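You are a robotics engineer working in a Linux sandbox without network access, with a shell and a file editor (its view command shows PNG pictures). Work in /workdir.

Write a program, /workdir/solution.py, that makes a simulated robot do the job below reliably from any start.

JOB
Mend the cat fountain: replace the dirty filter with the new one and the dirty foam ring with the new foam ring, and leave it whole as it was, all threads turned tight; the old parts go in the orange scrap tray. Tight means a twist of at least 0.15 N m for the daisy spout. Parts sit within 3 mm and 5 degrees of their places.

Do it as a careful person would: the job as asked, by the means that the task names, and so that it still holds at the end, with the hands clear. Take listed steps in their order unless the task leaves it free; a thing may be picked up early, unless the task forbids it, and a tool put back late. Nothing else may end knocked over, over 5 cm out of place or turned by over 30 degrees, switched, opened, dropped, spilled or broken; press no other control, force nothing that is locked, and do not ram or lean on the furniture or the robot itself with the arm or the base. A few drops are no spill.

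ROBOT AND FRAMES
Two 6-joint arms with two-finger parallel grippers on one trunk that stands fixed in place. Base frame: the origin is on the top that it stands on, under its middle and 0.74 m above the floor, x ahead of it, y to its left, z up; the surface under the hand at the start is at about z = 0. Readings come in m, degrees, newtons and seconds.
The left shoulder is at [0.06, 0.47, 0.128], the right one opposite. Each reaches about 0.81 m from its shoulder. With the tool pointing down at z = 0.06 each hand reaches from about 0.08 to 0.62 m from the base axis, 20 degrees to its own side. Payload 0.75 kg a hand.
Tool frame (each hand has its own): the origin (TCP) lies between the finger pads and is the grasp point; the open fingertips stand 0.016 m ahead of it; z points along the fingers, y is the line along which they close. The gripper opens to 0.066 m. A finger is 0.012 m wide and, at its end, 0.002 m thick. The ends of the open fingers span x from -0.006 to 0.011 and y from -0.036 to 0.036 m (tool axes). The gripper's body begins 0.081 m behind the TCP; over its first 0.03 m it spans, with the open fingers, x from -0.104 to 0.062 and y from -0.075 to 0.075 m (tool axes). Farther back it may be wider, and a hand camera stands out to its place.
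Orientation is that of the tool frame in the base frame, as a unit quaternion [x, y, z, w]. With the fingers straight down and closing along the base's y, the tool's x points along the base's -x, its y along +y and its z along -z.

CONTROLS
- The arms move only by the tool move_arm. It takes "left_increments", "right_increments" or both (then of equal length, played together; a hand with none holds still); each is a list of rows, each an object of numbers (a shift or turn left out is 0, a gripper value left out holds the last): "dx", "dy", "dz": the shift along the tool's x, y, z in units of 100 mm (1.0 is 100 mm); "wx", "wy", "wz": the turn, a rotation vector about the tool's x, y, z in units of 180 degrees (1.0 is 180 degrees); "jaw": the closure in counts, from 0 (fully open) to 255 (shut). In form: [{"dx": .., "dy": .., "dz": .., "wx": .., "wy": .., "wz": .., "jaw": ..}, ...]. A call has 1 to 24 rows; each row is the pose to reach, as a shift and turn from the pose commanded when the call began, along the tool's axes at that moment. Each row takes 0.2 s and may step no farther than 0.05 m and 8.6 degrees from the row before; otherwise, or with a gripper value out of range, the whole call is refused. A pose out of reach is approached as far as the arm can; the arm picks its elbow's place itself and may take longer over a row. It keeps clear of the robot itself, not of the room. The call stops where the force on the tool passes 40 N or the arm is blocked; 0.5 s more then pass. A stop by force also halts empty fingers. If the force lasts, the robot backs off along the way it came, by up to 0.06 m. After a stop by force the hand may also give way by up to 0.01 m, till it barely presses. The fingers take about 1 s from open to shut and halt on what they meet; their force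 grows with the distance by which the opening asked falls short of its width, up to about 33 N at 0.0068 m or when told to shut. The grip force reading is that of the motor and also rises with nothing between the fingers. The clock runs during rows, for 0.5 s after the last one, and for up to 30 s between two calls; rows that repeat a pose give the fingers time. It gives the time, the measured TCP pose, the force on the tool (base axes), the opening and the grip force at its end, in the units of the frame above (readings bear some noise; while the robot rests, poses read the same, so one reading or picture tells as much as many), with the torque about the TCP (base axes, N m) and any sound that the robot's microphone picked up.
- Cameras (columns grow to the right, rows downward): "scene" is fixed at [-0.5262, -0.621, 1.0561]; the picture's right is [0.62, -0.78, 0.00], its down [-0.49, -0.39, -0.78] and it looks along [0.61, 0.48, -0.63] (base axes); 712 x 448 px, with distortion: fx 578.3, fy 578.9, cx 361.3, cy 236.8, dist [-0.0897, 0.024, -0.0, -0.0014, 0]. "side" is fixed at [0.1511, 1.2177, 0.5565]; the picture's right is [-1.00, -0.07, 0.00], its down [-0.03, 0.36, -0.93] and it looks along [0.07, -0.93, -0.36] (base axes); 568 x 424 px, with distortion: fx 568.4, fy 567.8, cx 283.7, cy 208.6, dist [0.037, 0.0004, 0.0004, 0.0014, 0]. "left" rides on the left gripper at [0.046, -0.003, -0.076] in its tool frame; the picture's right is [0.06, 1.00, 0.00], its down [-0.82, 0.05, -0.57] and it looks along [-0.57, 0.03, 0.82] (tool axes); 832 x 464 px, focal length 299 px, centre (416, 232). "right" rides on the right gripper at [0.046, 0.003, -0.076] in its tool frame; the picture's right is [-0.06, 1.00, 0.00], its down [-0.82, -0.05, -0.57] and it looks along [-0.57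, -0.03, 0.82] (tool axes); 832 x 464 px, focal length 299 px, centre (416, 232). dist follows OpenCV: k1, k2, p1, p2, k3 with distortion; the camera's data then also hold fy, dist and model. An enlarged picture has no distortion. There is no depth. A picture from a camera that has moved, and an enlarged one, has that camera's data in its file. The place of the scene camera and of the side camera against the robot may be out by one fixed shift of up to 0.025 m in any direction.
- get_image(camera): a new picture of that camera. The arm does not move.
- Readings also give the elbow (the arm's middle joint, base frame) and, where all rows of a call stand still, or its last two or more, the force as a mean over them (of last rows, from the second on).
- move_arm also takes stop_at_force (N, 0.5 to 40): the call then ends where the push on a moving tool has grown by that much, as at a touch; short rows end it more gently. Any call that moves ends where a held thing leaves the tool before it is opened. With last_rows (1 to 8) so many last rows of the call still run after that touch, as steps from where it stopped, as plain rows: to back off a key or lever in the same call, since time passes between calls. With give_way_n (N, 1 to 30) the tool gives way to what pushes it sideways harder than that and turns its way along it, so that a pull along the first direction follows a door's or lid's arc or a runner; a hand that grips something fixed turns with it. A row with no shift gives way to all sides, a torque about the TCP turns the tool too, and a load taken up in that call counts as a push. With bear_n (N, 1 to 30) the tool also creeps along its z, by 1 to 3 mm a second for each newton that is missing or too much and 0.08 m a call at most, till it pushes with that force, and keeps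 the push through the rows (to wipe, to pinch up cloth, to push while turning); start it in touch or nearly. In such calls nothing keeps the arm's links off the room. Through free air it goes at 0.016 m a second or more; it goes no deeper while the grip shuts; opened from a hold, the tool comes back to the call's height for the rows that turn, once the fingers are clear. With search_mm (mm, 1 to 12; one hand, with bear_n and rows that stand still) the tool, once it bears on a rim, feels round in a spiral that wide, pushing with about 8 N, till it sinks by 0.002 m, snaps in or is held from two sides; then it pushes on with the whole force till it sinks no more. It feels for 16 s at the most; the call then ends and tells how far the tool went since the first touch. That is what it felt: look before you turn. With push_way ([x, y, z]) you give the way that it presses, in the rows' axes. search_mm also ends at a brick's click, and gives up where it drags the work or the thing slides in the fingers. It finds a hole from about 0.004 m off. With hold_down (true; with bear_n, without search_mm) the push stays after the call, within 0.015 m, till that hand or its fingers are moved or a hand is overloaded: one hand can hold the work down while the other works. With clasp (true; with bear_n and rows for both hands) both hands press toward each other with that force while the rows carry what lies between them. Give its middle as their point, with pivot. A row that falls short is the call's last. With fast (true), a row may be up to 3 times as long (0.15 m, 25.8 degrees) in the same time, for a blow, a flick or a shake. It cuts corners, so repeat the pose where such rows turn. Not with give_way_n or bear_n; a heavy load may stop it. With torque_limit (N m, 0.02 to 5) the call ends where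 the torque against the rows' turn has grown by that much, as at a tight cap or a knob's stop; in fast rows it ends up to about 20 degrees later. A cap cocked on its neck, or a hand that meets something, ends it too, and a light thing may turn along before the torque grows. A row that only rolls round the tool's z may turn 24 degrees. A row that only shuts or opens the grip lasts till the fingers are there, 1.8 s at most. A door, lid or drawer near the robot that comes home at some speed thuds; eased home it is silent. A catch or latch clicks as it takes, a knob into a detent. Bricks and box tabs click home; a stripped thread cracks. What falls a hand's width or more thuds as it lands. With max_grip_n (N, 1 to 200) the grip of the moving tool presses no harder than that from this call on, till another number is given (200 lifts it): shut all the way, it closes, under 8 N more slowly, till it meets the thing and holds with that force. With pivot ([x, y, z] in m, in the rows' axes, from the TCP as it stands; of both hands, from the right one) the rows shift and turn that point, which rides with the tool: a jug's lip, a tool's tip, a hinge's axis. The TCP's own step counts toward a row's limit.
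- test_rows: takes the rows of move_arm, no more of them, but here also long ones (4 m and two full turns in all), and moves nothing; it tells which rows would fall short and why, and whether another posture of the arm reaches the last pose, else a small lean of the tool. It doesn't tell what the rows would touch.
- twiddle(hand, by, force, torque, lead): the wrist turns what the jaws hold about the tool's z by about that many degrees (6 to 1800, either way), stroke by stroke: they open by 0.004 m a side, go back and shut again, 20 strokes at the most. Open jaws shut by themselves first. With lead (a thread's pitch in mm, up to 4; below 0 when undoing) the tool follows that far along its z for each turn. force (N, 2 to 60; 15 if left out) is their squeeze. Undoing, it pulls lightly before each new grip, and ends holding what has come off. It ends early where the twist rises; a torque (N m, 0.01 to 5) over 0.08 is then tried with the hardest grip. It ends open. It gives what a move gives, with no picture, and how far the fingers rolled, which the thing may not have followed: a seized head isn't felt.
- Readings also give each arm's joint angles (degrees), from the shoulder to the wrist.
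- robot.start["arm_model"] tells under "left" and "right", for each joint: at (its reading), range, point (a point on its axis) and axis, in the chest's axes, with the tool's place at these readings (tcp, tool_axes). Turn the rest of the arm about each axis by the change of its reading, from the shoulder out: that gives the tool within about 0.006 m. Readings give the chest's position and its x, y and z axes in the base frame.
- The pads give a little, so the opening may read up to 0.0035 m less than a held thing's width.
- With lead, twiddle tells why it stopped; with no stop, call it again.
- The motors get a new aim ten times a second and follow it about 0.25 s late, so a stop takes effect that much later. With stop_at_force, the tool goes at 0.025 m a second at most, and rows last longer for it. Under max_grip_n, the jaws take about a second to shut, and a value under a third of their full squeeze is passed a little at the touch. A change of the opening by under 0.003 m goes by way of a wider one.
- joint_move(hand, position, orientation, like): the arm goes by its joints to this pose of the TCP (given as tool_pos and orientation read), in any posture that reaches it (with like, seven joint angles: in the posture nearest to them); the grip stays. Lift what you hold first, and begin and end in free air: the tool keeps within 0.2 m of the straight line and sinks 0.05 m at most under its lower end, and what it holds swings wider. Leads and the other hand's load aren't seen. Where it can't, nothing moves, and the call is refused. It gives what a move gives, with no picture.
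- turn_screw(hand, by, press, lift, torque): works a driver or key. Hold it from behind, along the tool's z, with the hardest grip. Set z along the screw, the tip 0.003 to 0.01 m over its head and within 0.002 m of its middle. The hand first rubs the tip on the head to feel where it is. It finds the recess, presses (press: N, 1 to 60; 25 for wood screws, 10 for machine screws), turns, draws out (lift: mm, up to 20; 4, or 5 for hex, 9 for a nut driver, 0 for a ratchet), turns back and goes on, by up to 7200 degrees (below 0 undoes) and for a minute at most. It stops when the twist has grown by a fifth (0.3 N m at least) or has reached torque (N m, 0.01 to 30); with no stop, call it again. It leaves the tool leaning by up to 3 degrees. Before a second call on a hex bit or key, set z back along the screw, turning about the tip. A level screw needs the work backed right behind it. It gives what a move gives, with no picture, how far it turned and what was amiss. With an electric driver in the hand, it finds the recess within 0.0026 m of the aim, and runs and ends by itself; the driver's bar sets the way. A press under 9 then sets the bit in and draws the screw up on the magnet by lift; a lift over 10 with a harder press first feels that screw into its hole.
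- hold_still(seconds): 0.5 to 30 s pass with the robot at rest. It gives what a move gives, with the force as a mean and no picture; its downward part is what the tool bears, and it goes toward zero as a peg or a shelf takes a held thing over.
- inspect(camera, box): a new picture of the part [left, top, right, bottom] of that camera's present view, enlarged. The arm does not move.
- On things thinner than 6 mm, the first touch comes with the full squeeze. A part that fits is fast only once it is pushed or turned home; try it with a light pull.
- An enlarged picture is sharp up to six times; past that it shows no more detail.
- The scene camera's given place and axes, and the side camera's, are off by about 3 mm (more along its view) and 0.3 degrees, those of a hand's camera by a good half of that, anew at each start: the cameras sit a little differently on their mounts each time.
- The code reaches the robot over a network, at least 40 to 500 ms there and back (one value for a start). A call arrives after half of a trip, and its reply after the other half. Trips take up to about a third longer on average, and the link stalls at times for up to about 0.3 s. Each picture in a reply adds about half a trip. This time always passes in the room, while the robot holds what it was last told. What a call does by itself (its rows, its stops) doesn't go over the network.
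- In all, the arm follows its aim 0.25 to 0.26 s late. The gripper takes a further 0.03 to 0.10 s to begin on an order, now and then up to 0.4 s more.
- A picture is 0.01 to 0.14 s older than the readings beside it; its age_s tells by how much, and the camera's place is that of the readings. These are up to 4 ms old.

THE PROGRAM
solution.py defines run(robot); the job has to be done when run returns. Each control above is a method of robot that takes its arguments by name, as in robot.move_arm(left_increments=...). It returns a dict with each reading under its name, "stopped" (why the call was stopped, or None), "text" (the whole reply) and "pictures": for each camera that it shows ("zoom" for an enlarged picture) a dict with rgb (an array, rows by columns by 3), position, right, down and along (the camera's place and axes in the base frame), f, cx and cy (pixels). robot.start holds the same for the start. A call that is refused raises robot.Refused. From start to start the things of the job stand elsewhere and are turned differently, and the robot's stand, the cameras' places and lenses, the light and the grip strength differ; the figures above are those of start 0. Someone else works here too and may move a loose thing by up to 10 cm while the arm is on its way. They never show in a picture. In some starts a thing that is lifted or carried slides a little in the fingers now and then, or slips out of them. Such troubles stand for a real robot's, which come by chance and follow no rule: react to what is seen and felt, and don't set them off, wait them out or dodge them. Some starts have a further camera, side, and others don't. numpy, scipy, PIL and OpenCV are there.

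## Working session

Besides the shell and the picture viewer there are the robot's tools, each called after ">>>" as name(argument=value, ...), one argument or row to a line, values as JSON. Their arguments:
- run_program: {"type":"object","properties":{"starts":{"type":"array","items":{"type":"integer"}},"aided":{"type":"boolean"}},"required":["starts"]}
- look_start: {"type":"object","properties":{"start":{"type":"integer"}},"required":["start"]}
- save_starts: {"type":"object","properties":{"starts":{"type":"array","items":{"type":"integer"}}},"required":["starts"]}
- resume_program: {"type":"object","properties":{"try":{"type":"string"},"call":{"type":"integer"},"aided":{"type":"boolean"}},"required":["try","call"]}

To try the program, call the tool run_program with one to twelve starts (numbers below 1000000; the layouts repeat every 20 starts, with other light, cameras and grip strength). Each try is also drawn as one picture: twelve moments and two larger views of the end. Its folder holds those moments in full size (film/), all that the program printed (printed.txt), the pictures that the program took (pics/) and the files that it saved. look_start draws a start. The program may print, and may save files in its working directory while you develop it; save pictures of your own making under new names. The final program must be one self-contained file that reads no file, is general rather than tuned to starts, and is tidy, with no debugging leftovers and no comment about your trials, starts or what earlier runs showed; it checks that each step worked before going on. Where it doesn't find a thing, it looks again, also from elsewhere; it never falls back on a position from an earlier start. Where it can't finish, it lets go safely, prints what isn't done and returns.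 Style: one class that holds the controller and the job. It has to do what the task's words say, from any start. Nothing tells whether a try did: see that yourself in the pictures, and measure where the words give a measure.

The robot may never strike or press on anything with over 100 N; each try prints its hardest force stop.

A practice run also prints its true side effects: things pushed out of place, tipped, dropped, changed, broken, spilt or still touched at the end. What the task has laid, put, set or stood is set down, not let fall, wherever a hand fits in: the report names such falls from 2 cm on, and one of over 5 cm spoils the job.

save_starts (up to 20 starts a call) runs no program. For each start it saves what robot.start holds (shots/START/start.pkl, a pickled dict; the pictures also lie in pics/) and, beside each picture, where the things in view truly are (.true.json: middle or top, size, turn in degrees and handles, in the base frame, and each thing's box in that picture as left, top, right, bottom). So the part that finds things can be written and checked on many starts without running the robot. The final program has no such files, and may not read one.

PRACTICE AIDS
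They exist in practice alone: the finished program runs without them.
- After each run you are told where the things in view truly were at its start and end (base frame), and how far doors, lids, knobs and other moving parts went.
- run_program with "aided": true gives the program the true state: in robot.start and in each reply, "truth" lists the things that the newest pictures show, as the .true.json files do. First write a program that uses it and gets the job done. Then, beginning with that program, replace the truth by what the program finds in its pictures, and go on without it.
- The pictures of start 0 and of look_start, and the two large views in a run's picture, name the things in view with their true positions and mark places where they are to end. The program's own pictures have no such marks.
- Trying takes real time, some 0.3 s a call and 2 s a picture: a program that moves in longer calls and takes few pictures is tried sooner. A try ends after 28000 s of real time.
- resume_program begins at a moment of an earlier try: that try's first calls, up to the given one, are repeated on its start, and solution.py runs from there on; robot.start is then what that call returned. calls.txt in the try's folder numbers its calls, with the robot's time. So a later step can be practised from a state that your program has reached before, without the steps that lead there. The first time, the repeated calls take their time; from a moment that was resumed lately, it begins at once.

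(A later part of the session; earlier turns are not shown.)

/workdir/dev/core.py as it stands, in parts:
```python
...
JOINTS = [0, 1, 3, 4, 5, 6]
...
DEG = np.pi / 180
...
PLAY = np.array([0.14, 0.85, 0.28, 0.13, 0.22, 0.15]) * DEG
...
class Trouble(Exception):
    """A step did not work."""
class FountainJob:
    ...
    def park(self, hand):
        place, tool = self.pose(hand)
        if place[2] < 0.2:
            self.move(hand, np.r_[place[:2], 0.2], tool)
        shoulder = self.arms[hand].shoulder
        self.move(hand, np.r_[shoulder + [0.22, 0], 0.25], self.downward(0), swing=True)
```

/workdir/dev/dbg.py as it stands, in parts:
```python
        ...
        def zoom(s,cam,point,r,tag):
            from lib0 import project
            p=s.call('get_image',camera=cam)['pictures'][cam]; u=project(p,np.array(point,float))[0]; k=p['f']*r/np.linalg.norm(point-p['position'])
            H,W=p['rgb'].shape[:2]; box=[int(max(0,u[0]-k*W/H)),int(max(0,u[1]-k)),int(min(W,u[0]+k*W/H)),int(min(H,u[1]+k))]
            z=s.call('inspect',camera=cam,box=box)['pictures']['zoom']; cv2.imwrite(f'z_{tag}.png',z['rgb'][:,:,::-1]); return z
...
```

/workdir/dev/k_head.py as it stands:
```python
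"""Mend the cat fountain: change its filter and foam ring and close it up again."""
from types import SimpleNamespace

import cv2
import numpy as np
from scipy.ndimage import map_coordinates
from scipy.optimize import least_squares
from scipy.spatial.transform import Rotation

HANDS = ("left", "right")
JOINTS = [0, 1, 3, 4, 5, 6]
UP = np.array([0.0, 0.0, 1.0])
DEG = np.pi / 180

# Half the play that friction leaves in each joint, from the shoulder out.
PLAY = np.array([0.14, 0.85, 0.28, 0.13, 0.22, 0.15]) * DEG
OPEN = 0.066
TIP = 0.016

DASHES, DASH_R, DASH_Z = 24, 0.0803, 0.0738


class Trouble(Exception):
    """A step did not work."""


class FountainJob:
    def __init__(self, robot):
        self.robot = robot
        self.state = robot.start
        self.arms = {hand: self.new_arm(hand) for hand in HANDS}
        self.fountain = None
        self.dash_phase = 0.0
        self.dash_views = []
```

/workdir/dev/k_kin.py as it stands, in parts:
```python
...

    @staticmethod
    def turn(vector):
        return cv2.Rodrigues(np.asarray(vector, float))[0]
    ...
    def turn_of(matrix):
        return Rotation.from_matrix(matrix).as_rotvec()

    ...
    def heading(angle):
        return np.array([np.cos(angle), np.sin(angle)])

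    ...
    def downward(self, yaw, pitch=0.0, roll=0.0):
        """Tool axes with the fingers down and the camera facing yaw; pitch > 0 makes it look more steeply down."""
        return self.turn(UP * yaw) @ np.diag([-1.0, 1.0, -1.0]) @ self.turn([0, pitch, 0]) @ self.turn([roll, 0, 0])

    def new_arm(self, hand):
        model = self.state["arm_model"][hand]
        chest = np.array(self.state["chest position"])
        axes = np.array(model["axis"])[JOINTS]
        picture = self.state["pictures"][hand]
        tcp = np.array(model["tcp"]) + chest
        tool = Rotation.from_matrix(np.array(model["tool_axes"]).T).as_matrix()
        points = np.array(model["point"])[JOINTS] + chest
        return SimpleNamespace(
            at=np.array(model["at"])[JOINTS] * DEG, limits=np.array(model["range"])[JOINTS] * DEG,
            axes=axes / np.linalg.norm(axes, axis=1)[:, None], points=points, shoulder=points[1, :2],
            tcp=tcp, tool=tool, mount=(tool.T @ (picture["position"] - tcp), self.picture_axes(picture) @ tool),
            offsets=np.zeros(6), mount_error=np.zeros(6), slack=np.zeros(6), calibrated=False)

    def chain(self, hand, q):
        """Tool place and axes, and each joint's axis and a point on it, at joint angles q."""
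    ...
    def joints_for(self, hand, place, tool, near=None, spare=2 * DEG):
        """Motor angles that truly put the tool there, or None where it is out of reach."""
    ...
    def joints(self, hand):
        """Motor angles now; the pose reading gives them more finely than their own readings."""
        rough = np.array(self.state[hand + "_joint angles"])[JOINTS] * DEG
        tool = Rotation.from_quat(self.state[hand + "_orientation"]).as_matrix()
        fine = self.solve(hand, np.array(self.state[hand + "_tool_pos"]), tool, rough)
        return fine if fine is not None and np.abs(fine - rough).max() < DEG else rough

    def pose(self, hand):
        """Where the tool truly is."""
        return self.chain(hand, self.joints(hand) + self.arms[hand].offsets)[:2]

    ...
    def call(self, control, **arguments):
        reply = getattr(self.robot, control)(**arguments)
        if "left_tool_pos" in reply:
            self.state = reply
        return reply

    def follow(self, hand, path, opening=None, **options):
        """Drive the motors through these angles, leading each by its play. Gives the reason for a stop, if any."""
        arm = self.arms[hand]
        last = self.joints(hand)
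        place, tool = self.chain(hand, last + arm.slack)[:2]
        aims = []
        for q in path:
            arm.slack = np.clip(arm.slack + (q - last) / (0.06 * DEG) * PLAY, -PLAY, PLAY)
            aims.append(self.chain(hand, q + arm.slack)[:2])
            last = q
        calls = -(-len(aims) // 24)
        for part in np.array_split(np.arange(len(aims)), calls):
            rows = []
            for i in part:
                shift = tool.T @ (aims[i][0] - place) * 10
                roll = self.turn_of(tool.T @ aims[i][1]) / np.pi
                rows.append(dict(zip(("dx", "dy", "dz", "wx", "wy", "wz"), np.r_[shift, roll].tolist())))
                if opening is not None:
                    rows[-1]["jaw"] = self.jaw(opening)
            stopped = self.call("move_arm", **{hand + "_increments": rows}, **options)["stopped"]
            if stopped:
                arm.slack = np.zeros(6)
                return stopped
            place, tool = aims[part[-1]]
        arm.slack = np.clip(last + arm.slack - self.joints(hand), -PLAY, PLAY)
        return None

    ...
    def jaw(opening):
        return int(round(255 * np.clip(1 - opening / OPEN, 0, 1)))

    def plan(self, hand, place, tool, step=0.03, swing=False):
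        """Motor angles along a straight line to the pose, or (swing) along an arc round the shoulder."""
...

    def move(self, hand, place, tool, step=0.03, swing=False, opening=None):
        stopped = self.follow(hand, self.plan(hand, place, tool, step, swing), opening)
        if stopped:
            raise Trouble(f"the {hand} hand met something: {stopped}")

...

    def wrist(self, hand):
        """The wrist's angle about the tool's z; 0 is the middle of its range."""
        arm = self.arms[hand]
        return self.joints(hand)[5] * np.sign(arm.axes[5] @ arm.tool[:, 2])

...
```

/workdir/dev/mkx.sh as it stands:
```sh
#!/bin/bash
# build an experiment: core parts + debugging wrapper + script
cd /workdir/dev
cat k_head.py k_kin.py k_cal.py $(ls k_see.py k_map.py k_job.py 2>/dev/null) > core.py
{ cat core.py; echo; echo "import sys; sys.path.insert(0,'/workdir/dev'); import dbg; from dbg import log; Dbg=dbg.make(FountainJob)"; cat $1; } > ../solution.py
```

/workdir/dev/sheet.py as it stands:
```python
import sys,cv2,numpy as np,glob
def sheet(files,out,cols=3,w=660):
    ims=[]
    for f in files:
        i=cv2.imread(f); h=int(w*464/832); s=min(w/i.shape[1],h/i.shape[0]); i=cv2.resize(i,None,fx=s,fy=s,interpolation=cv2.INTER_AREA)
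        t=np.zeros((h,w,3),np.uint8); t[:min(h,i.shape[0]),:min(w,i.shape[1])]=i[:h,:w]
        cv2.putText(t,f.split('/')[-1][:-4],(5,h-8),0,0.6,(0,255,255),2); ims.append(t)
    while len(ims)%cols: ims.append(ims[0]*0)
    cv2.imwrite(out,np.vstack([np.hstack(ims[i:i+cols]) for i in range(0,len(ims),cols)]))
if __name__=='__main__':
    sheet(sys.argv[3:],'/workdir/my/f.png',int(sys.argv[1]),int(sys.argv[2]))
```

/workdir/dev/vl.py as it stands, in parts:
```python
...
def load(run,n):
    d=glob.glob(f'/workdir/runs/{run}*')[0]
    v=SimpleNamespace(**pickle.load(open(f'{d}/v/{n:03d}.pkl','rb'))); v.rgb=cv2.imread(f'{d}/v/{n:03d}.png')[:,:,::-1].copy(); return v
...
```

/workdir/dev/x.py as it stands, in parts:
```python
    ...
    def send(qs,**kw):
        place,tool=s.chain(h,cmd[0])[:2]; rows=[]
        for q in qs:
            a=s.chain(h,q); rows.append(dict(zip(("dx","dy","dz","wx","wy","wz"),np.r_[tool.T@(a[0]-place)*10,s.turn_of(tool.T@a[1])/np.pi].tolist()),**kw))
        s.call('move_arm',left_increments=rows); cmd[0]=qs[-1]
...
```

```bash
cd /workdir; grep '^@' runs/016*/dbg.txt | tr -s ' '
```

```text
@ 0 mode 0 r 0.47 raw [ 2.9 1.7 -4. ] [-0.24 1.09 -0.95 -0.24 0.76 0.19]
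@ it [ 2.5 1.2 -6.5] [-0.13 1.13 -0.55 -0.33 0.44 0.07]
@ it [ 1.7 0.8 -8.6] [-0.15 1.03 0.03 -0.08 0.03 -0.06]
@ it [ 1.3 0.8 -7.9] [-0.08 0.98 -0.03 -0.19 0.16 0. ]
@ hold [ 1.5 1. -7.3] [-0.11 1. -0.19 -0.19 0.29 -0.03]
@ 1 mode 1 r 0.34 raw [ 2.5 0.8 -4.3] [-0.26 1.14 -0.45 0.29 0.25 -0.09]
@ it [ 0.5 1.4 -1.2] [-0.35 0.29 -0.09 0.22 0.04 -0.41]
@ it [-0.1 0.1 -0.6] [ 0.06 0.13 -0.03 -0.13 0.12 0.14]
@ it [-0.6 0.2 -0.6] [-0.04 -0.1 0.24 0. -0.13 0.14]
@ hold [-0.9 -0.1 -0.1] [ 0.01 -0.1 0.13 -0.01 0.08 0.19]
@ 2 mode 2 r 0.36 raw [0. 2.5 4.6] [-0.52 -0.34 -0.47 0.22 0.35 -0.06]
@ it [ 0.8 0.6 -2.7] [-0.24 0.46 -0.04 0.24 0.03 -0.01]
@ it [ 0.5 0.6 -0.3] [ 0.03 0.18 -0.16 -0.22 0.1 0.26]
@ it [-1.4 0.2 0.8] [-0.08 -0.34 0.25 0.11 -0.02 -0.42]
@ hold [-1.4 -0.1 1.1] [-0.09 -0.34 0.19 0.23 0.03 -0.44]
@ 3 mode 0 r 0.43 raw [ 2.7 -0. -3.5] [ 0.02 0.87 -0.56 -0.76 0.62 0.37]
@ it [ 2.4 -0.7 -6. ] [ 0.04 0.79 0.02 -0.63 -0.11 0.39]
@ it [ 2.2 0.4 -6.2] [ 0.04 0.79 0.06 -0.69 0.17 0.39]
@ it [ 3. 0.2 -5.3] [-0.02 0.83 -0.17 -0.76 0.26 0.32]
@ hold [ 2.4 0.1 -5.8] [ 0.04 0.68 0.14 -0.73 -0.06 0.39]
@ 4 mode 1 r 0.44 raw [ 1.6 -0.3 -1.6] [ 0.16 0.55 -0.48 -0.59 0.3 0.22]
@ it [ 1.7 -0. -5.6] [ 0.04 0.81 -0.11 -0.42 0.08 0.07]
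@ it [0.6 1. 0.5] [-0.17 0.03 -0.13 0.04 0.21 0.02]
@ it [-0.5 -0.4 0.4] [ 0.09 -0.02 -0.05 0. 0.06 0.27]
@ hold [-0.5 -0.5 0.7] [ 0.09 -0. -0.13 0. 0.13 0.28]
@ 5 mode 2 r 0.30 raw [ 1.3 -0.7 -3. ] [ 0.08 0.97 -0.39 -0.17 0.43 0.1 ]
@ it [ 0.5 1.2 -1.9] [-0.02 0.28 0.09 -0.34 0.09 0. ]
@ it [-0.4 -0.5 -0. ] [ 0.14 -0.08 0.09 -0.03 -0.11 0.4 ]
@ it [ 0.5 -0.1 -0.1] [-0.11 0.07 -0.04 0.11 -0.06 -0.37]
@ hold [ 0.5 -0.2 0.2] [-0.08 0. -0.04 0.08 -0.11 -0.33]
@ 6 mode 0 r 0.33 raw [1.6 1.3 2.6] [ 0.21 -0.05 -0.43 -0.92 0.45 0.71]
@ it [ 0.7 0.5 -0.8] [ 0.17 0.17 -0.03 -0.51 0.12 0.56]
@ it [ 1.4 -0.1 -0.9] [ 0.1 0.24 -0.09 -0.46 -0.05 0.45]
@ it [ 1.2 0.3 -1.1] [ 0.06 0.23 -0.03 -0.41 0.01 0.4 ]
@ hold [ 1.8 0.7 -1.1] [ 0.09 0.23 -0.04 -0.66 0.02 0.59]
@ 7 mode 1 r 0.37 raw [ 1.8 -0.5 -1.2] [ 0.21 0.42 -0.28 -0.67 0.04 0.36]
@ it [ 1.5 0.5 -3.8] [ 0.1 0.53 0.08 -0.59 0.03 0.25]
@ it [ 0.3 -0.3 0.8] [-0.01 -0.08 -0.04 0.01 -0.13 -0.08]
@ it [ 0.5 -0.6 -0.3] [-0.01 0.22 -0.21 0.05 0.1 0.37]
@ hold [-0. -0.4 -0.1] [-0. 0.2 -0.22 0.09 0.23 0.39]
@ 8 mode 2 r 0.42 raw [ 0.9 1.4 -1. ] [-0.38 0.56 -0.59 0.43 0.52 -0.3 ]
@ it [ 0.8 1.3 -5.1] [-0.25 0.66 0.05 0.18 -0.01 -0.18]
@ it [ 0.2 0.5 -0.5] [-0.17 0.14 -0.09 0.22 0.08 0.13]
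@ it [-0.3 0.1 -0.3] [ 0.03 -0.07 0.17 -0.11 -0.1 -0.26]
@ hold [-1. 0.2 0.3] [ 0.06 -0.13 0.14 -0.24 0.09 -0.11]
@ 9 mode 0 r 0.30 raw [ 2.9 -0.9 -4.3] [ 0.18 1.26 -0.46 -0.71 0.4 0.48]
@ it [ 1.8 -0.2 -2.3] [ 0.09 0.47 -0.04 -0.48 -0.09 0.4 ]
@ it [ 1.6 -0. -2.1] [ 0.1 0.42 -0.02 -0.48 -0.06 0.4 ]
@ it [ 1.5 0.1 -2. ] [ 0.1 0.39 -0.01 -0.48 -0.04 0.4 ]
@ hold [ 1.9 0.3 -2. ] [ 0.18 0.4 -0.03 -0.73 -0.05 0.48]
@ 10 mode 1 r 0.29 raw [ 1.9 -0.8 -2.2] [ 0.18 1.07 -0.62 -0.32 0.59 0.19]
@ it [ 0.6 0.3 -1. ] [ 0.04 0.11 0.09 -0.22 -0.14 0.17]
@ it [ 0.2 0.3 -0.1] [-0.09 0.07 -0.04 0.03 0.08 -0.09]
@ it [-0. -0.2 -0.2] [ 0.06 -0.06 0.1 -0.03 -0.16 0.06]
@ hold [ 0.1 -0.1 -0. ] [ 0.03 -0.05 0.06 -0.03 -0.12 -0.08]
@ 11 mode 2 r 0.40 raw [ 1.1 0.4 -1.2] [-0.14 0.44 -0.36 0.14 0.25 -0.18]
@ it [ 1.3 0.6 -3.9] [-0.18 0.52 0.05 0.15 -0.12 0.01]
@ it [-0.7 1.2 0.3] [-0.1 0.01 -0.07 -0.1 0.3 0.19]
@ it [ 1. -0.3 -1.2] [ 0.02 0.28 -0.15 0.01 -0.02 -0.13]
@ hold [ 0.9 -0. -1.2] [ 0.04 0.26 -0.12 -0.11 -0.02 -0.13]
@ 12 mode 0 r 0.38 raw [ 3.5 -1.8 -9.4] [-0.02 1.78 -0.47 -0.67 0.38 0.33]
@ it [ 2. -0.2 -6. ] [ 0.17 0.77 0.16 -0.83 -0.11 0.28]
@ it [ 1.1 0.2 -5.1] [ 0.15 0.72 0.06 -0.6 0.17 0.25]
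@ it [ 2.1 -0.3 -4.8] [ 0.06 0.71 0.01 -0.64 -0.02 0.16]
@ hold [ 2. 0.4 -4.8] [ 0.1 0.73 -0.01 -0.76 0.2 0.2 ]
@ 13 mode 1 r 0.40 raw [ 1.1 -1.1 -2.6] [ 0.36 0.66 -0.39 -0.87 0.29 0.32]
@ it [ 2. -0.2 -5.8] [ 0.1 0.74 0.11 -0.68 -0.01 0.39]
@ it [-1.1 0. 0.9] [ 0.07 -0.06 -0.09 0.16 0.18 -0.16]
@ it [ 0.8 -1. -1.8] [ 0.09 0.25 0.01 -0.26 -0.23 -0.01]
@ hold [ 1. -0.8 -1.7] [ 0.05 0.23 0.02 -0.26 -0.22 -0.04]
@ 14 mode 2 r 0.32 raw [ 2.8 0.1 -4.3] [-0.04 1.14 -0.42 -0.27 0.27 0.04]
@ it [ 1.1 1.6 -3.2] [-0.17 0.35 0.23 -0.27 -0.18 0.14]
@ it [-0.5 -0.6 -0.2] [ 0.04 0.1 -0.07 0.16 0.17 0.01]
@ it [ 0.5 -0.3 0.4] [ 0.05 -0.03 -0.05 -0.05 -0.15 0.13]
@ hold [0.1 0.1 0.8] [ 0.13 -0.02 -0.13 -0.25 0.08 0.21]
@ 15 mode 0 r 0.38 raw [2.2 1.2 1.8] [-0.23 0.14 -0.51 -0.17 0.18 0.18]
@ it [1.6 0.9 1.1] [-0.15 0.06 -0.28 -0.17 0.03 0.02]
@ it [1.7 1.1 0.8] [-0.12 0.08 -0.24 -0.28 0. 0.04]
@ it [1.3 1.1 0.2] [-0.03 0.02 -0.06 -0.39 -0.1 0.24]
@ hold [ 1.8 0.9 -0.1] [-0.04 0.13 -0.14 -0.39 -0.13 0.23]
@ 16 mode 1 r 0.44 raw [ 4.1 -0.2 -4.7] [-0.11 1.05 -0.65 -0.74 0.4 0.25]
@ it [ 2. -0.3 -5.5] [ 0.01 0.79 -0.12 -0.48 0.11 0.34]
@ it [ 1.2 0.6 -2.6] [-0.06 0.18 0.24 -0.25 -0.15 -0.49]
@ it [-1.1 -0.9 1.4] [ 0.09 -0.02 -0.23 0.2 0.14 0.28]
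@ hold [-1.1 -0.9 1.6] [ 0.09 -0.01 -0.28 0.2 0.18 0.28]
@ 17 mode 2 r 0.31 raw [ 2.7 -0.5 -3.7] [ 0.07 1.05 -0.39 -0.06 0.14 0.11]
@ it [ 1.7 1.3 -1.4] [-0.28 0.44 -0.19 0.01 -0.02 -0.01]
@ it [-0.9 -0.5 -0.9] [ 0.04 -0.09 0.26 0.12 -0.07 -0.04]
@ it [-0.6 0.1 0.5] [ 0.07 -0.11 0.02 -0.11 0.1 -0. ]
@ hold [-0.4 0.5 1. ] [ 0.07 -0.15 -0.03 -0.24 0.09 -0. ]
```

```bash
cd /workdir/dev; cp k_kin.py k_kin_old.py; python - <<'EOF'
s=open('k_kin.py').read()
i=s.index('    def follow(self'); j=s.index('    @staticmethod\n    def jaw')
s=s[:i]+'''    def send(self, hand, commands, opening=None, **options):
        """Play these motor commands as rows. Gives the reason for a stop, if any."""
        arm = self.arms[hand]
        while len(commands):
            turned = np.abs(np.array(commands[:24])[:, 5] - arm.command[5])
            count = int(np.argmax(turned > 140 * DEG)) or len(turned)
            place, tool = self.chain(hand, arm.command)[:2]
            rows = []
            for command in commands[:count]:
                to, axes = self.chain(hand, command)[:2]
                values = np.r_[tool.T @ (to - place) * 10, self.turn_of(tool.T @ axes) / np.pi].round(7)
                rows.append(dict(zip(("dx", "dy", "dz", "wx", "wy", "wz"), values.tolist())))
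                if opening is not None:
                    rows[-1]["jaw"] = self.jaw(opening)
            stopped = self.call("move_arm", **{hand + "_increments": rows}, **options)["stopped"]
            if stopped:
                arm.command, arm.bias = self.joints(hand), np.zeros(6)
                return stopped
            arm.command, commands = commands[count - 1], commands[count:]
        return None

    def follow(self, hand, path, sway=0.0, fade=0, **options):
        """Drive the motors along a path. A sway of about their play keeps friction from holding them back;
        where it fades out over some more rows, they come to rest in the middle of the play."""
        arm = self.arms[hand]
        sways = np.r_[np.full(len(path), sway), np.linspace(2.4, 0.6, fade), [0.0] * bool(fade or sway)]
        path = list(path) + [path[-1]] * (len(sways) - len(path))
        signs = (-1.0) ** np.arange(len(path))
        return self.send(hand, [q + arm.bias + PLAY * s for q, s in zip(path, sways * signs)], **options)

'''+s[j:]
i=s.index('    def move(self'); j=s.index('    def wrist(self')
s=s[:i]+'''    def move(self, hand, place, tool, step=0.03, swing=False, **options):
        stopped = self.follow(hand, self.plan(hand, place, tool, step, swing), **options)
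        if stopped:
            raise Trouble(f"the {hand} hand met something: {stopped}")

    def settle(self, hand, place, tool, within=0.001, tries=4, **options):
        """Go to a pose in free air and trim the motors' sag until the readings agree with it."""
        arm, goal = self.arms[hand], self.joints_for(hand, place, tool, spare=0)
        self.move(hand, place, tool, fade=8, **options)
        for _ in range(tries):
            miss = goal - self.joints(hand)
            if np.linalg.norm((place - self.pose(hand)[0]) * [1, 1, 0.7]) < within and np.abs(miss).max() < 0.6 * DEG:
                return
            arm.bias = arm.bias + 0.8 * miss
            self.follow(hand, [goal], fade=8)

    def roll(self, hand, angle, step=18 * DEG, **options):
        """Turn the wrist alone, about the tool's z (clockwise from above). Gives the reason for a stop, if any."""
        arm = self.arms[hand]
        turn = np.eye(6)[5] * angle * np.sign(arm.axes[5] @ arm.tool[:, 2])
        shares = np.linspace(0, 1, int(np.ceil(abs(angle) / step)) + 1)[1:]
        return self.send(hand, [arm.command + share * turn for share in shares], **options)

'''+s[j:]
s=s.replace("slack=np.zeros(6), calibrated","command=np.array(model[\"at\"])[JOINTS] * DEG, bias=np.zeros(6), calibrated")
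open('k_kin.py','w').write(s)
EOF
python - <<'EOF'
import pickle,numpy as np
for n in (0,3,7):
    st=pickle.load(open(f'/workdir/shots/{n}/start.pkl','rb'))
    for h in('left','right'): print(st['arm_model'][h]['at'],st[h+'_joint angles'],st['arm_model'][h]['range'])
EOF
cat > x11.py <<'EOF'
def run(robot):
    s=Dbg(robot); h='left'; s.park('right'); s.park('left'); arm=s.arms[h]; rng=np.random.default_rng(1)
    p=np.array([0.3,0.3,0.2])
    for k,y in enumerate((0,90)):
        s.settle(h,p,s.downward(-y*DEG),swing=True)
        for cam in('side','scene'):
            if cam in robot.start['pictures']:
                z=s.zoom(cam,p+[0,0,0.05],0.11,f'{cam}{k}'); import pickle; pickle.dump((z,s.pose(h)),open(f'zz{cam}{k}.pkl','wb'))
    for k in range(8):
        a=rng.uniform(-60,-10)*DEG; r=[0.3,0.46][k//4]; p=np.r_[arm.shoulder+r*s.heading(a),0.24]; R=s.downward(a)
        n=s.ncall; s.settle(h,p,R,swing=True); log('@',k,'r',r,'calls',s.ncall-n,'err',((s.pose(h)[0]-p)*1e3).round(1),'bias',(arm.bias/DEG).round(2))
        sway=[0,1.2,1.8,2.4][k%4]; out=[]
        for dz in(0.008,0.016,0.04,0.065,0.05,0.02,0.0):
            g=p-[0,0,dz]; goal=s.joints_for(h,g,R); q0=arm.command-arm.bias; n=int(np.ceil(np.linalg.norm(s.chain(h,q0)[0]-g)/0.003))
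            z0=s.chain(h,q0)[0][2]; path=[s.joints_for(h,np.r_[p[:2],z0+(g[2]-z0)*(i+1)/n],R) for i in range(n)]
            s.follow(h,path,sway=sway); e=(s.pose(h)[0]-g)*1e3; out.append('(%.1f %.1f %.1f)'%(e[:2]@s.heading(a),e[:2]@s.heading(a+np.pi/2),e[2]))
        log('@   sway',sway,*out)
EOF
cat xlib.py x11.py > x.py; bash mkx.sh x.py
```

```text
[35.4, -15.99, 0.0, 79.37, -0.13, 116.94, 35.22] [35.4, -16.0, 0.0, 79.4, -0.1, 116.9, 35.2] [[-175.0, 175.0], [-104.0, 70.0], [0.0, 0.0], [2.0, 178.0], [-175.0, 175.0], [-105.0, 126.0], [-175.0, 175.0]]
[0.05, -3.85, 0.0, 99.04, 0.02, 85.47, -0.18] [0.0, -3.9, 0.0, 99.0, 0.0, 85.5, -0.2] [[-175.0, 175.0], [-104.0, 70.0], [0.0, 0.0], [2.0, 178.0], [-175.0, 175.0], [-105.0, 126.0], [-175.0, 175.0]]
[25.48, -0.11, 0.0, 79.54, 0.0, 101.17, 25.48] [25.5, -0.1, 0.0, 79.5, 0.0, 101.2, 25.5] [[-175.0, 175.0], [-104.0, 70.0], [0.0, 0.0], [2.0, 178.0], [-175.0, 175.0], [-105.0, 126.0], [-175.0, 175.0]]
[62.75, 35.17, 0.0, 34.56, 0.11, 111.04, 62.67] [62.7, 35.2, 0.0, 34.6, 0.1, 111.0, 62.7] [[-175.0, 175.0], [-104.0, 70.0], [0.0, 0.0], [2.0, 178.0], [-175.0, 175.0], [-105.0, 126.0], [-175.0, 175.0]]
[22.32, -11.88, 0.0, 82.01, -0.03, 110.38, 22.25] [22.3, -11.9, 0.0, 82.0, 0.0, 110.4, 22.3] [[-175.0, 175.0], [-104.0, 70.0], [0.0, 0.0], [2.0, 178.0], [-175.0, 175.0], [-105.0, 126.0], [-175.0, 175.0]]
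[0.04, -3.89, 0.0, 99.09, -0.13, 85.42, -0.22] [0.0, -3.9, 0.0, 99.1, -0.1, 85.4, -0.2] [[-175.0, 175.0], [-104.0, 70.0], [0.0, 0.0], [2.0, 178.0], [-175.0, 175.0], [-105.0, 126.0], [-175.0, 175.0]]
```

>>> run_program(
  starts=[3,1,12],
  aided=true,
)

```text
start 3: the program ran to its end; ended at 208 s after 89 calls; force stops 0; side effects: none; picture: runs/017_start3/film.png
truly, at the start (base frame, m): cat fountain middle [0.238, 0.094, 0.047], turned -87.0 degrees; new foam ring middle [0.076, 0.19, 0.009], turned -86.0 degrees; new filter middle [0.068, 0.289, 0.007], turned -86.0 degrees; drinking dish middle [0.238, 0.094, 0.084], turned -87.0 degrees; daisy spout middle [0.238, 0.094, 0.111], turned -87.0 degrees; orange scrap tray top [0.21, -0.26, 0.004], turned -90.0 degrees; leaflet middle [0.54, 0.017, 0.133], turned -102.0 degrees; orange scrap tray middle [0.21, -0.26, 0.013], turned -90.0 degrees; small scrubbing brush middle [0.579, 0.503, 0.042], turned -75.0 degrees
truly, at the end (base frame, m): cat fountain middle [0.238, 0.094, 0.047], turned -87.0 degrees; new foam ring middle [0.076, 0.19, 0.009], turned -86.0 degrees; new filter middle [0.068, 0.289, 0.007], turned -86.0 degrees; drinking dish middle [0.238, 0.094, 0.084], turned -87.0 degrees; daisy spout middle [0.238, 0.094, 0.111], turned -87.0 degrees; orange scrap tray top [0.21, -0.26, 0.004], turned -90.0 degrees; leaflet middle [0.54, 0.017, 0.133], turned -102.0 degrees; orange scrap tray middle [0.21, -0.26, 0.013], turned -90.0 degrees; watering can middle [0.59, -0.46, 0.106], turned -90.0 degrees; small scrubbing brush middle [0.579, 0.503, 0.042], turned -75.0 degrees

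start 1: the program ran to its end; ended at 260 s after 96 calls; force stops 0; side effects: none; picture: runs/017_start1/film.png
truly, at the start (base frame, m): cat fountain middle [0.243, 0.106, 0.047], turned -42.0 degrees; new filter middle [0.208, 0.252, 0.007], turned -87.0 degrees; drinking dish middle [0.243, 0.106, 0.084], turned -42.0 degrees; daisy spout middle [0.243, 0.106, 0.111], turned -42.0 degrees; orange scrap tray top [0.31, -0.26, 0.004], turned -90.0 degrees; leaflet middle [0.541, 0.133, 0.133], turned -80.0 degrees; orange scrap tray middle [0.31, -0.26, 0.013], turned -90.0 degrees
truly, at the end (base frame, m): cat fountain middle [0.243, 0.106, 0.047], turned -42.0 degrees; new filter middle [0.208, 0.252, 0.007], turned -87.0 degrees; drinking dish middle [0.243, 0.106, 0.084], turned -42.0 degrees; daisy spout middle [0.243, 0.106, 0.111], turned -42.0 degrees; orange scrap tray top [0.31, -0.26, 0.004], turned -90.0 degrees; leaflet middle [0.541, 0.133, 0.133], turned -80.0 degrees; orange scrap tray middle [0.31, -0.26, 0.013], turned -90.0 degrees; watering can middle [0.69, -0.46, 0.106], turned -90.0 degrees

start 12: the program ran to its end; ended at 243 s after 98 calls; force stops 0; side effects: none; picture: runs/017_start12/film.png
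truly, at the start (base frame, m): cat fountain middle [0.309, 0.245, 0.047], turned -52.0 degrees; new filter middle [0.25, 0.352, 0.007], turned -96.0 degrees; drinking dish middle [0.309, 0.245, 0.084], turned -52.0 degrees; daisy spout middle [0.309, 0.245, 0.111], turned -52.0 degrees; orange scrap tray top [0.31, -0.21, 0.004], turned -90.0 degrees; watering can middle [0.69, -0.41, 0.106], turned -90.0 degrees; orange scrap tray middle [0.31, -0.21, 0.013], turned -90.0 degrees
truly, at the end (base frame, m): cat fountain middle [0.309, 0.245, 0.047], turned -52.0 degrees; new filter middle [0.25, 0.352, 0.007], turned -96.0 degrees; drinking dish middle [0.309, 0.245, 0.084], turned -52.0 degrees; daisy spout middle [0.309, 0.245, 0.111], turned -52.0 degrees; orange scrap tray top [0.31, -0.21, 0.004], turned -90.0 degrees; leaflet middle [0.602, 0.185, 0.133], turned -96.0 degrees; orange scrap tray middle [0.31, -0.21, 0.013], turned -90.0 degrees; watering can middle [0.69, -0.41, 0.106], turned -90.0 degrees
```

```bash
cd /workdir; grep -h '^@' runs/017*/dbg.txt | tr -s ' '; python dev/sheet.py 4 490 runs/017*/z_*.png
```

```text
@ 0 r 0.3 calls 2 err [ 0.3 0.1 -0.9] bias [ 0.08 0.19 -0.14 -0. 0.09 0.14]
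@ sway 0 (1.3 0.3 2.1) (1.0 0.3 2.0) (0.5 -0.1 3.2) (0.9 -0.3 5.0) (-0.5 -0.2 -1.9) (-0.0 0.0 -5.1) (0.4 0.2 -5.3)
@ 1 r 0.3 calls 1 err [-0.1 -0.2 -1. ] bias [ 0.08 0.19 -0.14 -0. 0.09 0.14]
@ sway 1.2 (0.0 -0.1 -0.4) (0.2 -0.5 1.0) (1.8 -0.8 2.7) (1.0 -1.4 1.0) (0.4 -0.6 -4.0) (-0.2 -0.9 -5.9) (-0.1 -0.6 -5.3)
@ 2 r 0.3 calls 3 err [-0.4 0.5 0.6] bias [-0.17 0.1 -0.15 0.24 0.08 -0.14]
@ sway 1.8 (0.4 -0.4 -0.2) (-0.0 -0.6 -0.8) (0.7 0.0 1.5) (0.3 0.5 1.0) (0.4 0.1 -1.7) (-1.4 -0.1 -4.7) (-0.5 -0.0 -3.8)
@ 3 r 0.3 calls 2 err [ 0.3 -0. 1.3] bias [ 0.15 -0.08 -0.22 -0.33 0.11 0.23]
@ sway 2.4 (0.1 0.4 -1.3) (1.1 -0.4 -1.2) (0.2 0.7 2.3) (-0.3 -1.0 -0.9) (-0.7 -0.6 1.2) (-0.8 0.1 -3.9) (-1.2 0.5 -3.9)
@ 4 r 0.46 calls 1 err [ 0.2 0.4 -0.9] bias [ 0.15 -0.08 -0.22 -0.33 0.11 0.23]
@ sway 0 (1.6 0.5 -1.0) (2.2 0.2 -2.6) (2.3 0.0 -7.6) (1.8 -0.2 -7.7) (0.8 0.1 -10.7) (0.6 0.2 -6.9) (-0.1 0.3 0.1)
@ 5 r 0.46 calls 5 err [ 0.2 -0.6 0.4] bias [-0.06 -0.16 -0.12 0.07 -0.15 -0.11]
@ sway 1.2 (1.4 -0.1 0.4) (1.4 0.1 -3.9) (2.7 0.0 -4.1) (1.8 -0.2 -4.9) (1.2 -0.1 -7.5) (0.2 -0.0 -3.8) (-0.5 0.3 -0.1)
@ 6 r 0.46 calls 5 err [-0.8 0.1 2.2] bias [ 0.32 -0.38 -0.02 -0.4 -0.05 0.27]
@ sway 1.8 (-0.0 -0.6 -3.4) (1.2 -0.4 -4.1) (1.0 0.1 -1.6) (0.3 -1.2 -0.9) (0.6 -0.3 -3.4) (-1.0 -0.7 -0.9) (-1.5 -0.6 -0.7)
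@ 7 r 0.46 calls 5 err [0.3 0. 1.4] bias [ 0.04 0.07 -0.23 -0.01 -0.04 -0.01]
@ sway 2.4 (1.2 -0.6 -6.0) (1.4 -0.2 -4.9) (1.8 1.0 -2.8) (0.5 -0.3 -3.9) (0.2 -0.6 -3.8) (-0.2 0.4 -6.0) (0.6 -0.1 -4.4)
@ 0 r 0.3 calls 3 err [0.6 0.5 0. ] bias [-0.09 -0.31 -0.17 0.26 0.04 -0.18]
@ sway 0 (1.5 0.7 3.6) (1.8 0.0 3.7) (1.0 0.1 4.8) (0.5 -0.1 6.4) (-1.3 -0.0 -1.0) (-0.7 0.1 -2.9) (-0.3 -0.1 -3.4)
@ 1 r 0.3 calls 5 err [-0. 0.5 2.2] bias [-0.02 -0.5 -0.07 -0.04 -0.12 -0.08]
@ sway 1.2 (0.9 0.1 2.2) (0.9 -0.3 2.1) (2.1 1.2 5.2) (0.9 -0.3 3.9) (-0.5 0.8 -2.5) (-1.2 0.4 -5.2) (-0.3 0.3 -4.0)
@ 2 r 0.3 calls 2 err [ 0.6 -0.1 1.1] bias [-0.15 -0.4 -0.31 0.33 -0.06 -0.18]
@ sway 1.8 (1.9 0.1 1.4) (1.0 -1.1 1.4) (2.8 0.6 4.0) (0.4 0.6 1.2) (-1.1 -0.2 -1.3) (-0.7 -1.0 -2.8) (-0.5 -0.4 -2.5)
@ 3 r 0.3 calls 1 err [-0.9 -0.2 0.2] bias [-0.15 -0.4 -0.31 0.33 -0.06 -0.18]
@ sway 2.4 (1.9 -0.9 1.3) (3.3 -1.7 0.0) (2.1 -1.1 4.5) (2.2 -1.6 0.3) (0.7 0.2 1.2) (-0.0 -0.4 -1.6) (-0.2 -1.8 -1.5)
@ 4 r 0.46 calls 4 err [ 0.4 -0.5 0.2] bias [-0.17 -1.16 0.35 0.41 -0.49 -0.14]
@ sway 0 (1.4 -0.2 0.8) (2.0 0.0 -1.3) (2.2 -0.1 -5.5) (1.9 -0.2 -3.6) (0.2 0.1 -7.8) (-0.1 0.3 -6.5) (-0.9 0.1 1.6)
@ 5 r 0.46 calls 2 err [-0.2 0.1 -1. ] bias [-0.13 -1.25 0.43 0.38 -0.27 -0.14]
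@ sway 1.2 (0.6 -0.8 0.3) (1.0 -1.2 -0.3) (1.1 0.5 -0.3) (0.3 -0.1 -1.8) (-0.9 1.0 -3.7) (-2.0 0.1 -2.8) (-1.4 0.4 2.3)
@ 6 r 0.46 calls 5 err [0.1 0.3 1.4] bias [-0.09 -0.68 0.13 0.12 -0.41 -0.16]
@ sway 1.8 (1.9 1.0 -4.4) (0.7 -0.5 -7.1) (3.1 0.2 -2.7) (2.0 -0.0 -3.2) (0.1 0.7 -5.1) (-0.4 0.4 -2.4) (-0.4 -0.4 -1.1)
@ 7 r 0.46 calls 5 err [ 1.6 0.4 -0.5] bias [-0.23 -0.92 0.84 0.36 -0.76 0.11]
@ sway 2.4 (1.6 -0.1 -7.3) (0.1 -0.0 -8.4) (0.7 1.6 -2.1) (0.1 0.7 -1.5) (-0.4 1.4 -2.5) (-2.0 -0.4 -7.6) (-0.3 0.8 -6.4)
@ 0 r 0.3 calls 1 err [-0.4 -0.4 0.2] bias [-0.21 0.15 -0.15 0.15 -0.11 -0.32]
@ sway 0 (1.0 -0.5 2.2) (1.2 -0.2 2.2) (1.2 -0.1 4.2) (1.6 0.0 5.7) (-0.3 0.1 -2.5) (0.8 -0.1 -4.9) (0.6 -0.0 -5.3)
@ 1 r 0.3 calls 1 err [ 0.3 0.6 -0. ] bias [-0.21 0.15 -0.15 0.15 -0.11 -0.32]
@ sway 1.2 (1.0 0.5 2.0) (0.6 -0.3 1.8) (1.6 0.8 4.3) (1.3 0.2 2.2) (0.2 0.2 -3.3) (0.5 0.4 -5.5) (0.7 0.5 -4.8)
@ 2 r 0.3 calls 3 err [-0.2 0. 1.2] bias [-0.34 -0.1 -0.12 0.48 -0.04 -0.23]
@ sway 1.8 (0.8 -0.7 0.1) (0.5 -0.3 -0.3) (1.1 -0.5 1.7) (-0.0 -0.6 0.8) (0.5 0.6 -0.7) (-1.1 -0.3 -4.0) (-0.6 -0.7 -4.2)
@ 3 r 0.3 calls 4 err [-0.2 -0.1 -0.2] bias [ 0.15 0.17 -0.1 -0.23 -0.09 0.12]
@ sway 2.4 (0.6 -0.4 -1.9) (1.2 0.0 -1.6) (2.6 0.1 3.0) (0.3 -0.1 -1.2) (0.4 0.8 -0.9) (-0.4 0.1 -5.1) (0.1 -0.1 -4.1)
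@ 4 r 0.46 calls 5 err [-0.2 1. 0.5] bias [-0.22 -0.47 0.21 0.39 -0.2 -0.2 ]
@ sway 0 (1.3 0.5 -0.1) (1.2 0.3 -3.9) (1.6 0.6 -8.4) (1.7 0.5 -7.3) (-0.1 0.3 -11.9) (0.4 0.3 -6.8) (-0.2 0.2 0.0)
@ 5 r 0.46 calls 2 err [ 0.4 -0.4 -0.5] bias [-0.2 -0.62 0.15 0.39 -0.28 -0.05]
@ sway 1.2 (1.0 -0.0 -1.5) (1.9 0.1 -2.9) (2.2 0.1 -2.5) (0.8 -0.4 -4.3) (1.4 0.0 -6.1) (-0.3 -0.0 -3.4) (0.0 -0.1 1.8)
@ 6 r 0.46 calls 2 err [-0.2 -0.1 -0.6] bias [-0.07 -0.86 0.24 -0.01 -0.25 -0.06]
@ sway 1.8 (0.7 0.7 -2.7) (0.1 -0.4 -4.7) (1.3 0.8 1.5) (0.6 0.4 -0.5) (0.4 0.4 -2.0) (-1.2 0.8 2.3) (-1.2 0.6 2.8)
@ 7 r 0.46 calls 1 err [ 0.5 -0.2 -0.9] bias [-0.07 -0.86 0.24 -0.01 -0.25 -0.06]
@ sway 2.4 (-0.2 -1.2 -2.1) (-0.3 -0.6 -3.7) (0.5 0.9 2.5) (-0.4 0.3 1.5) (0.8 0.6 0.3) (-1.7 -0.8 -0.8) (-2.4 -1.0 -1.2)
```

View /workdir/my/f.png

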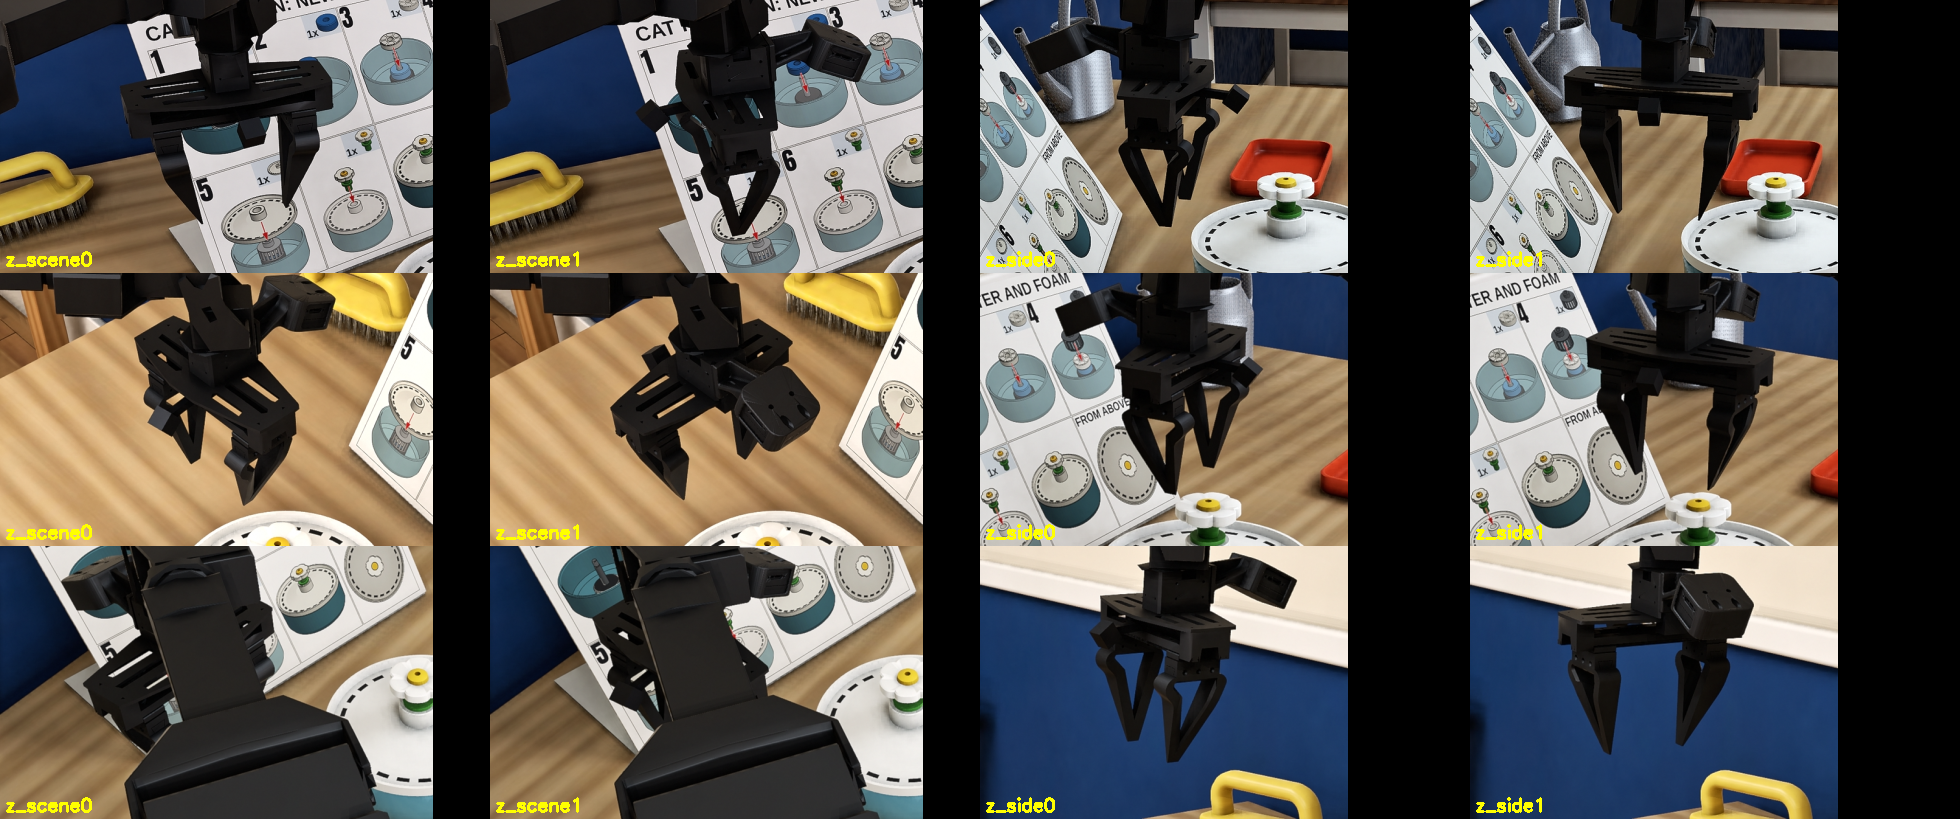

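```bash
cd /workdir/dev; cat > b3.py <<'EOF'
import pickle,cv2,numpy as np
ims=[]
for k,(ax,off) in enumerate(((0,0.033),(1,0))):
    z,(p,R)=pickle.load(open(f'/workdir/runs/017_start1/zzside{k}.pkl','rb'))
    A=np.array([z['right'],z['down'],z['along']]); C=np.array(z['position'])
    if k==0: off=0.040*np.sign((C-p)@R[:,1])
    u=np.arange(-0.12,0.12,0.00025); w=np.arange(-0.16,0.04,0.00025); U,W=np.meshgrid(u,w)
    P=p+U[...,None]*R[:,ax]+W[...,None]*R[:,2]+off*R[:,1-ax]
    L=(P-C)@A.T; X=(L[...,0]/L[...,2]*z['f']+z['cx']).astype('f4'); Y=(L[...,1]/L[...,2]*z['f']+z['cy']).astype('f4')
    im=cv2.remap((255*(z['rgb'][:,:,::-1]/255.)**0.55).astype('u1'),X,Y,cv2.INTER_CUBIC)
    for v in range(-12,13): cv2.line(im,((v+12)*40,0),((v+12)*40,800),(0,255,255) if v%5==0 else (90,160,160),1)
    for v in range(-16,5): cv2.line(im,(0,(v+16)*40),(960,(v+16)*40),(0,255,255) if v%5==0 else (90,160,160),1)
    ims.append(im)
cv2.imwrite('/workdir/my/f.png',np.hstack(ims))
EOF
python b3.py
```

```text
(no output)
```

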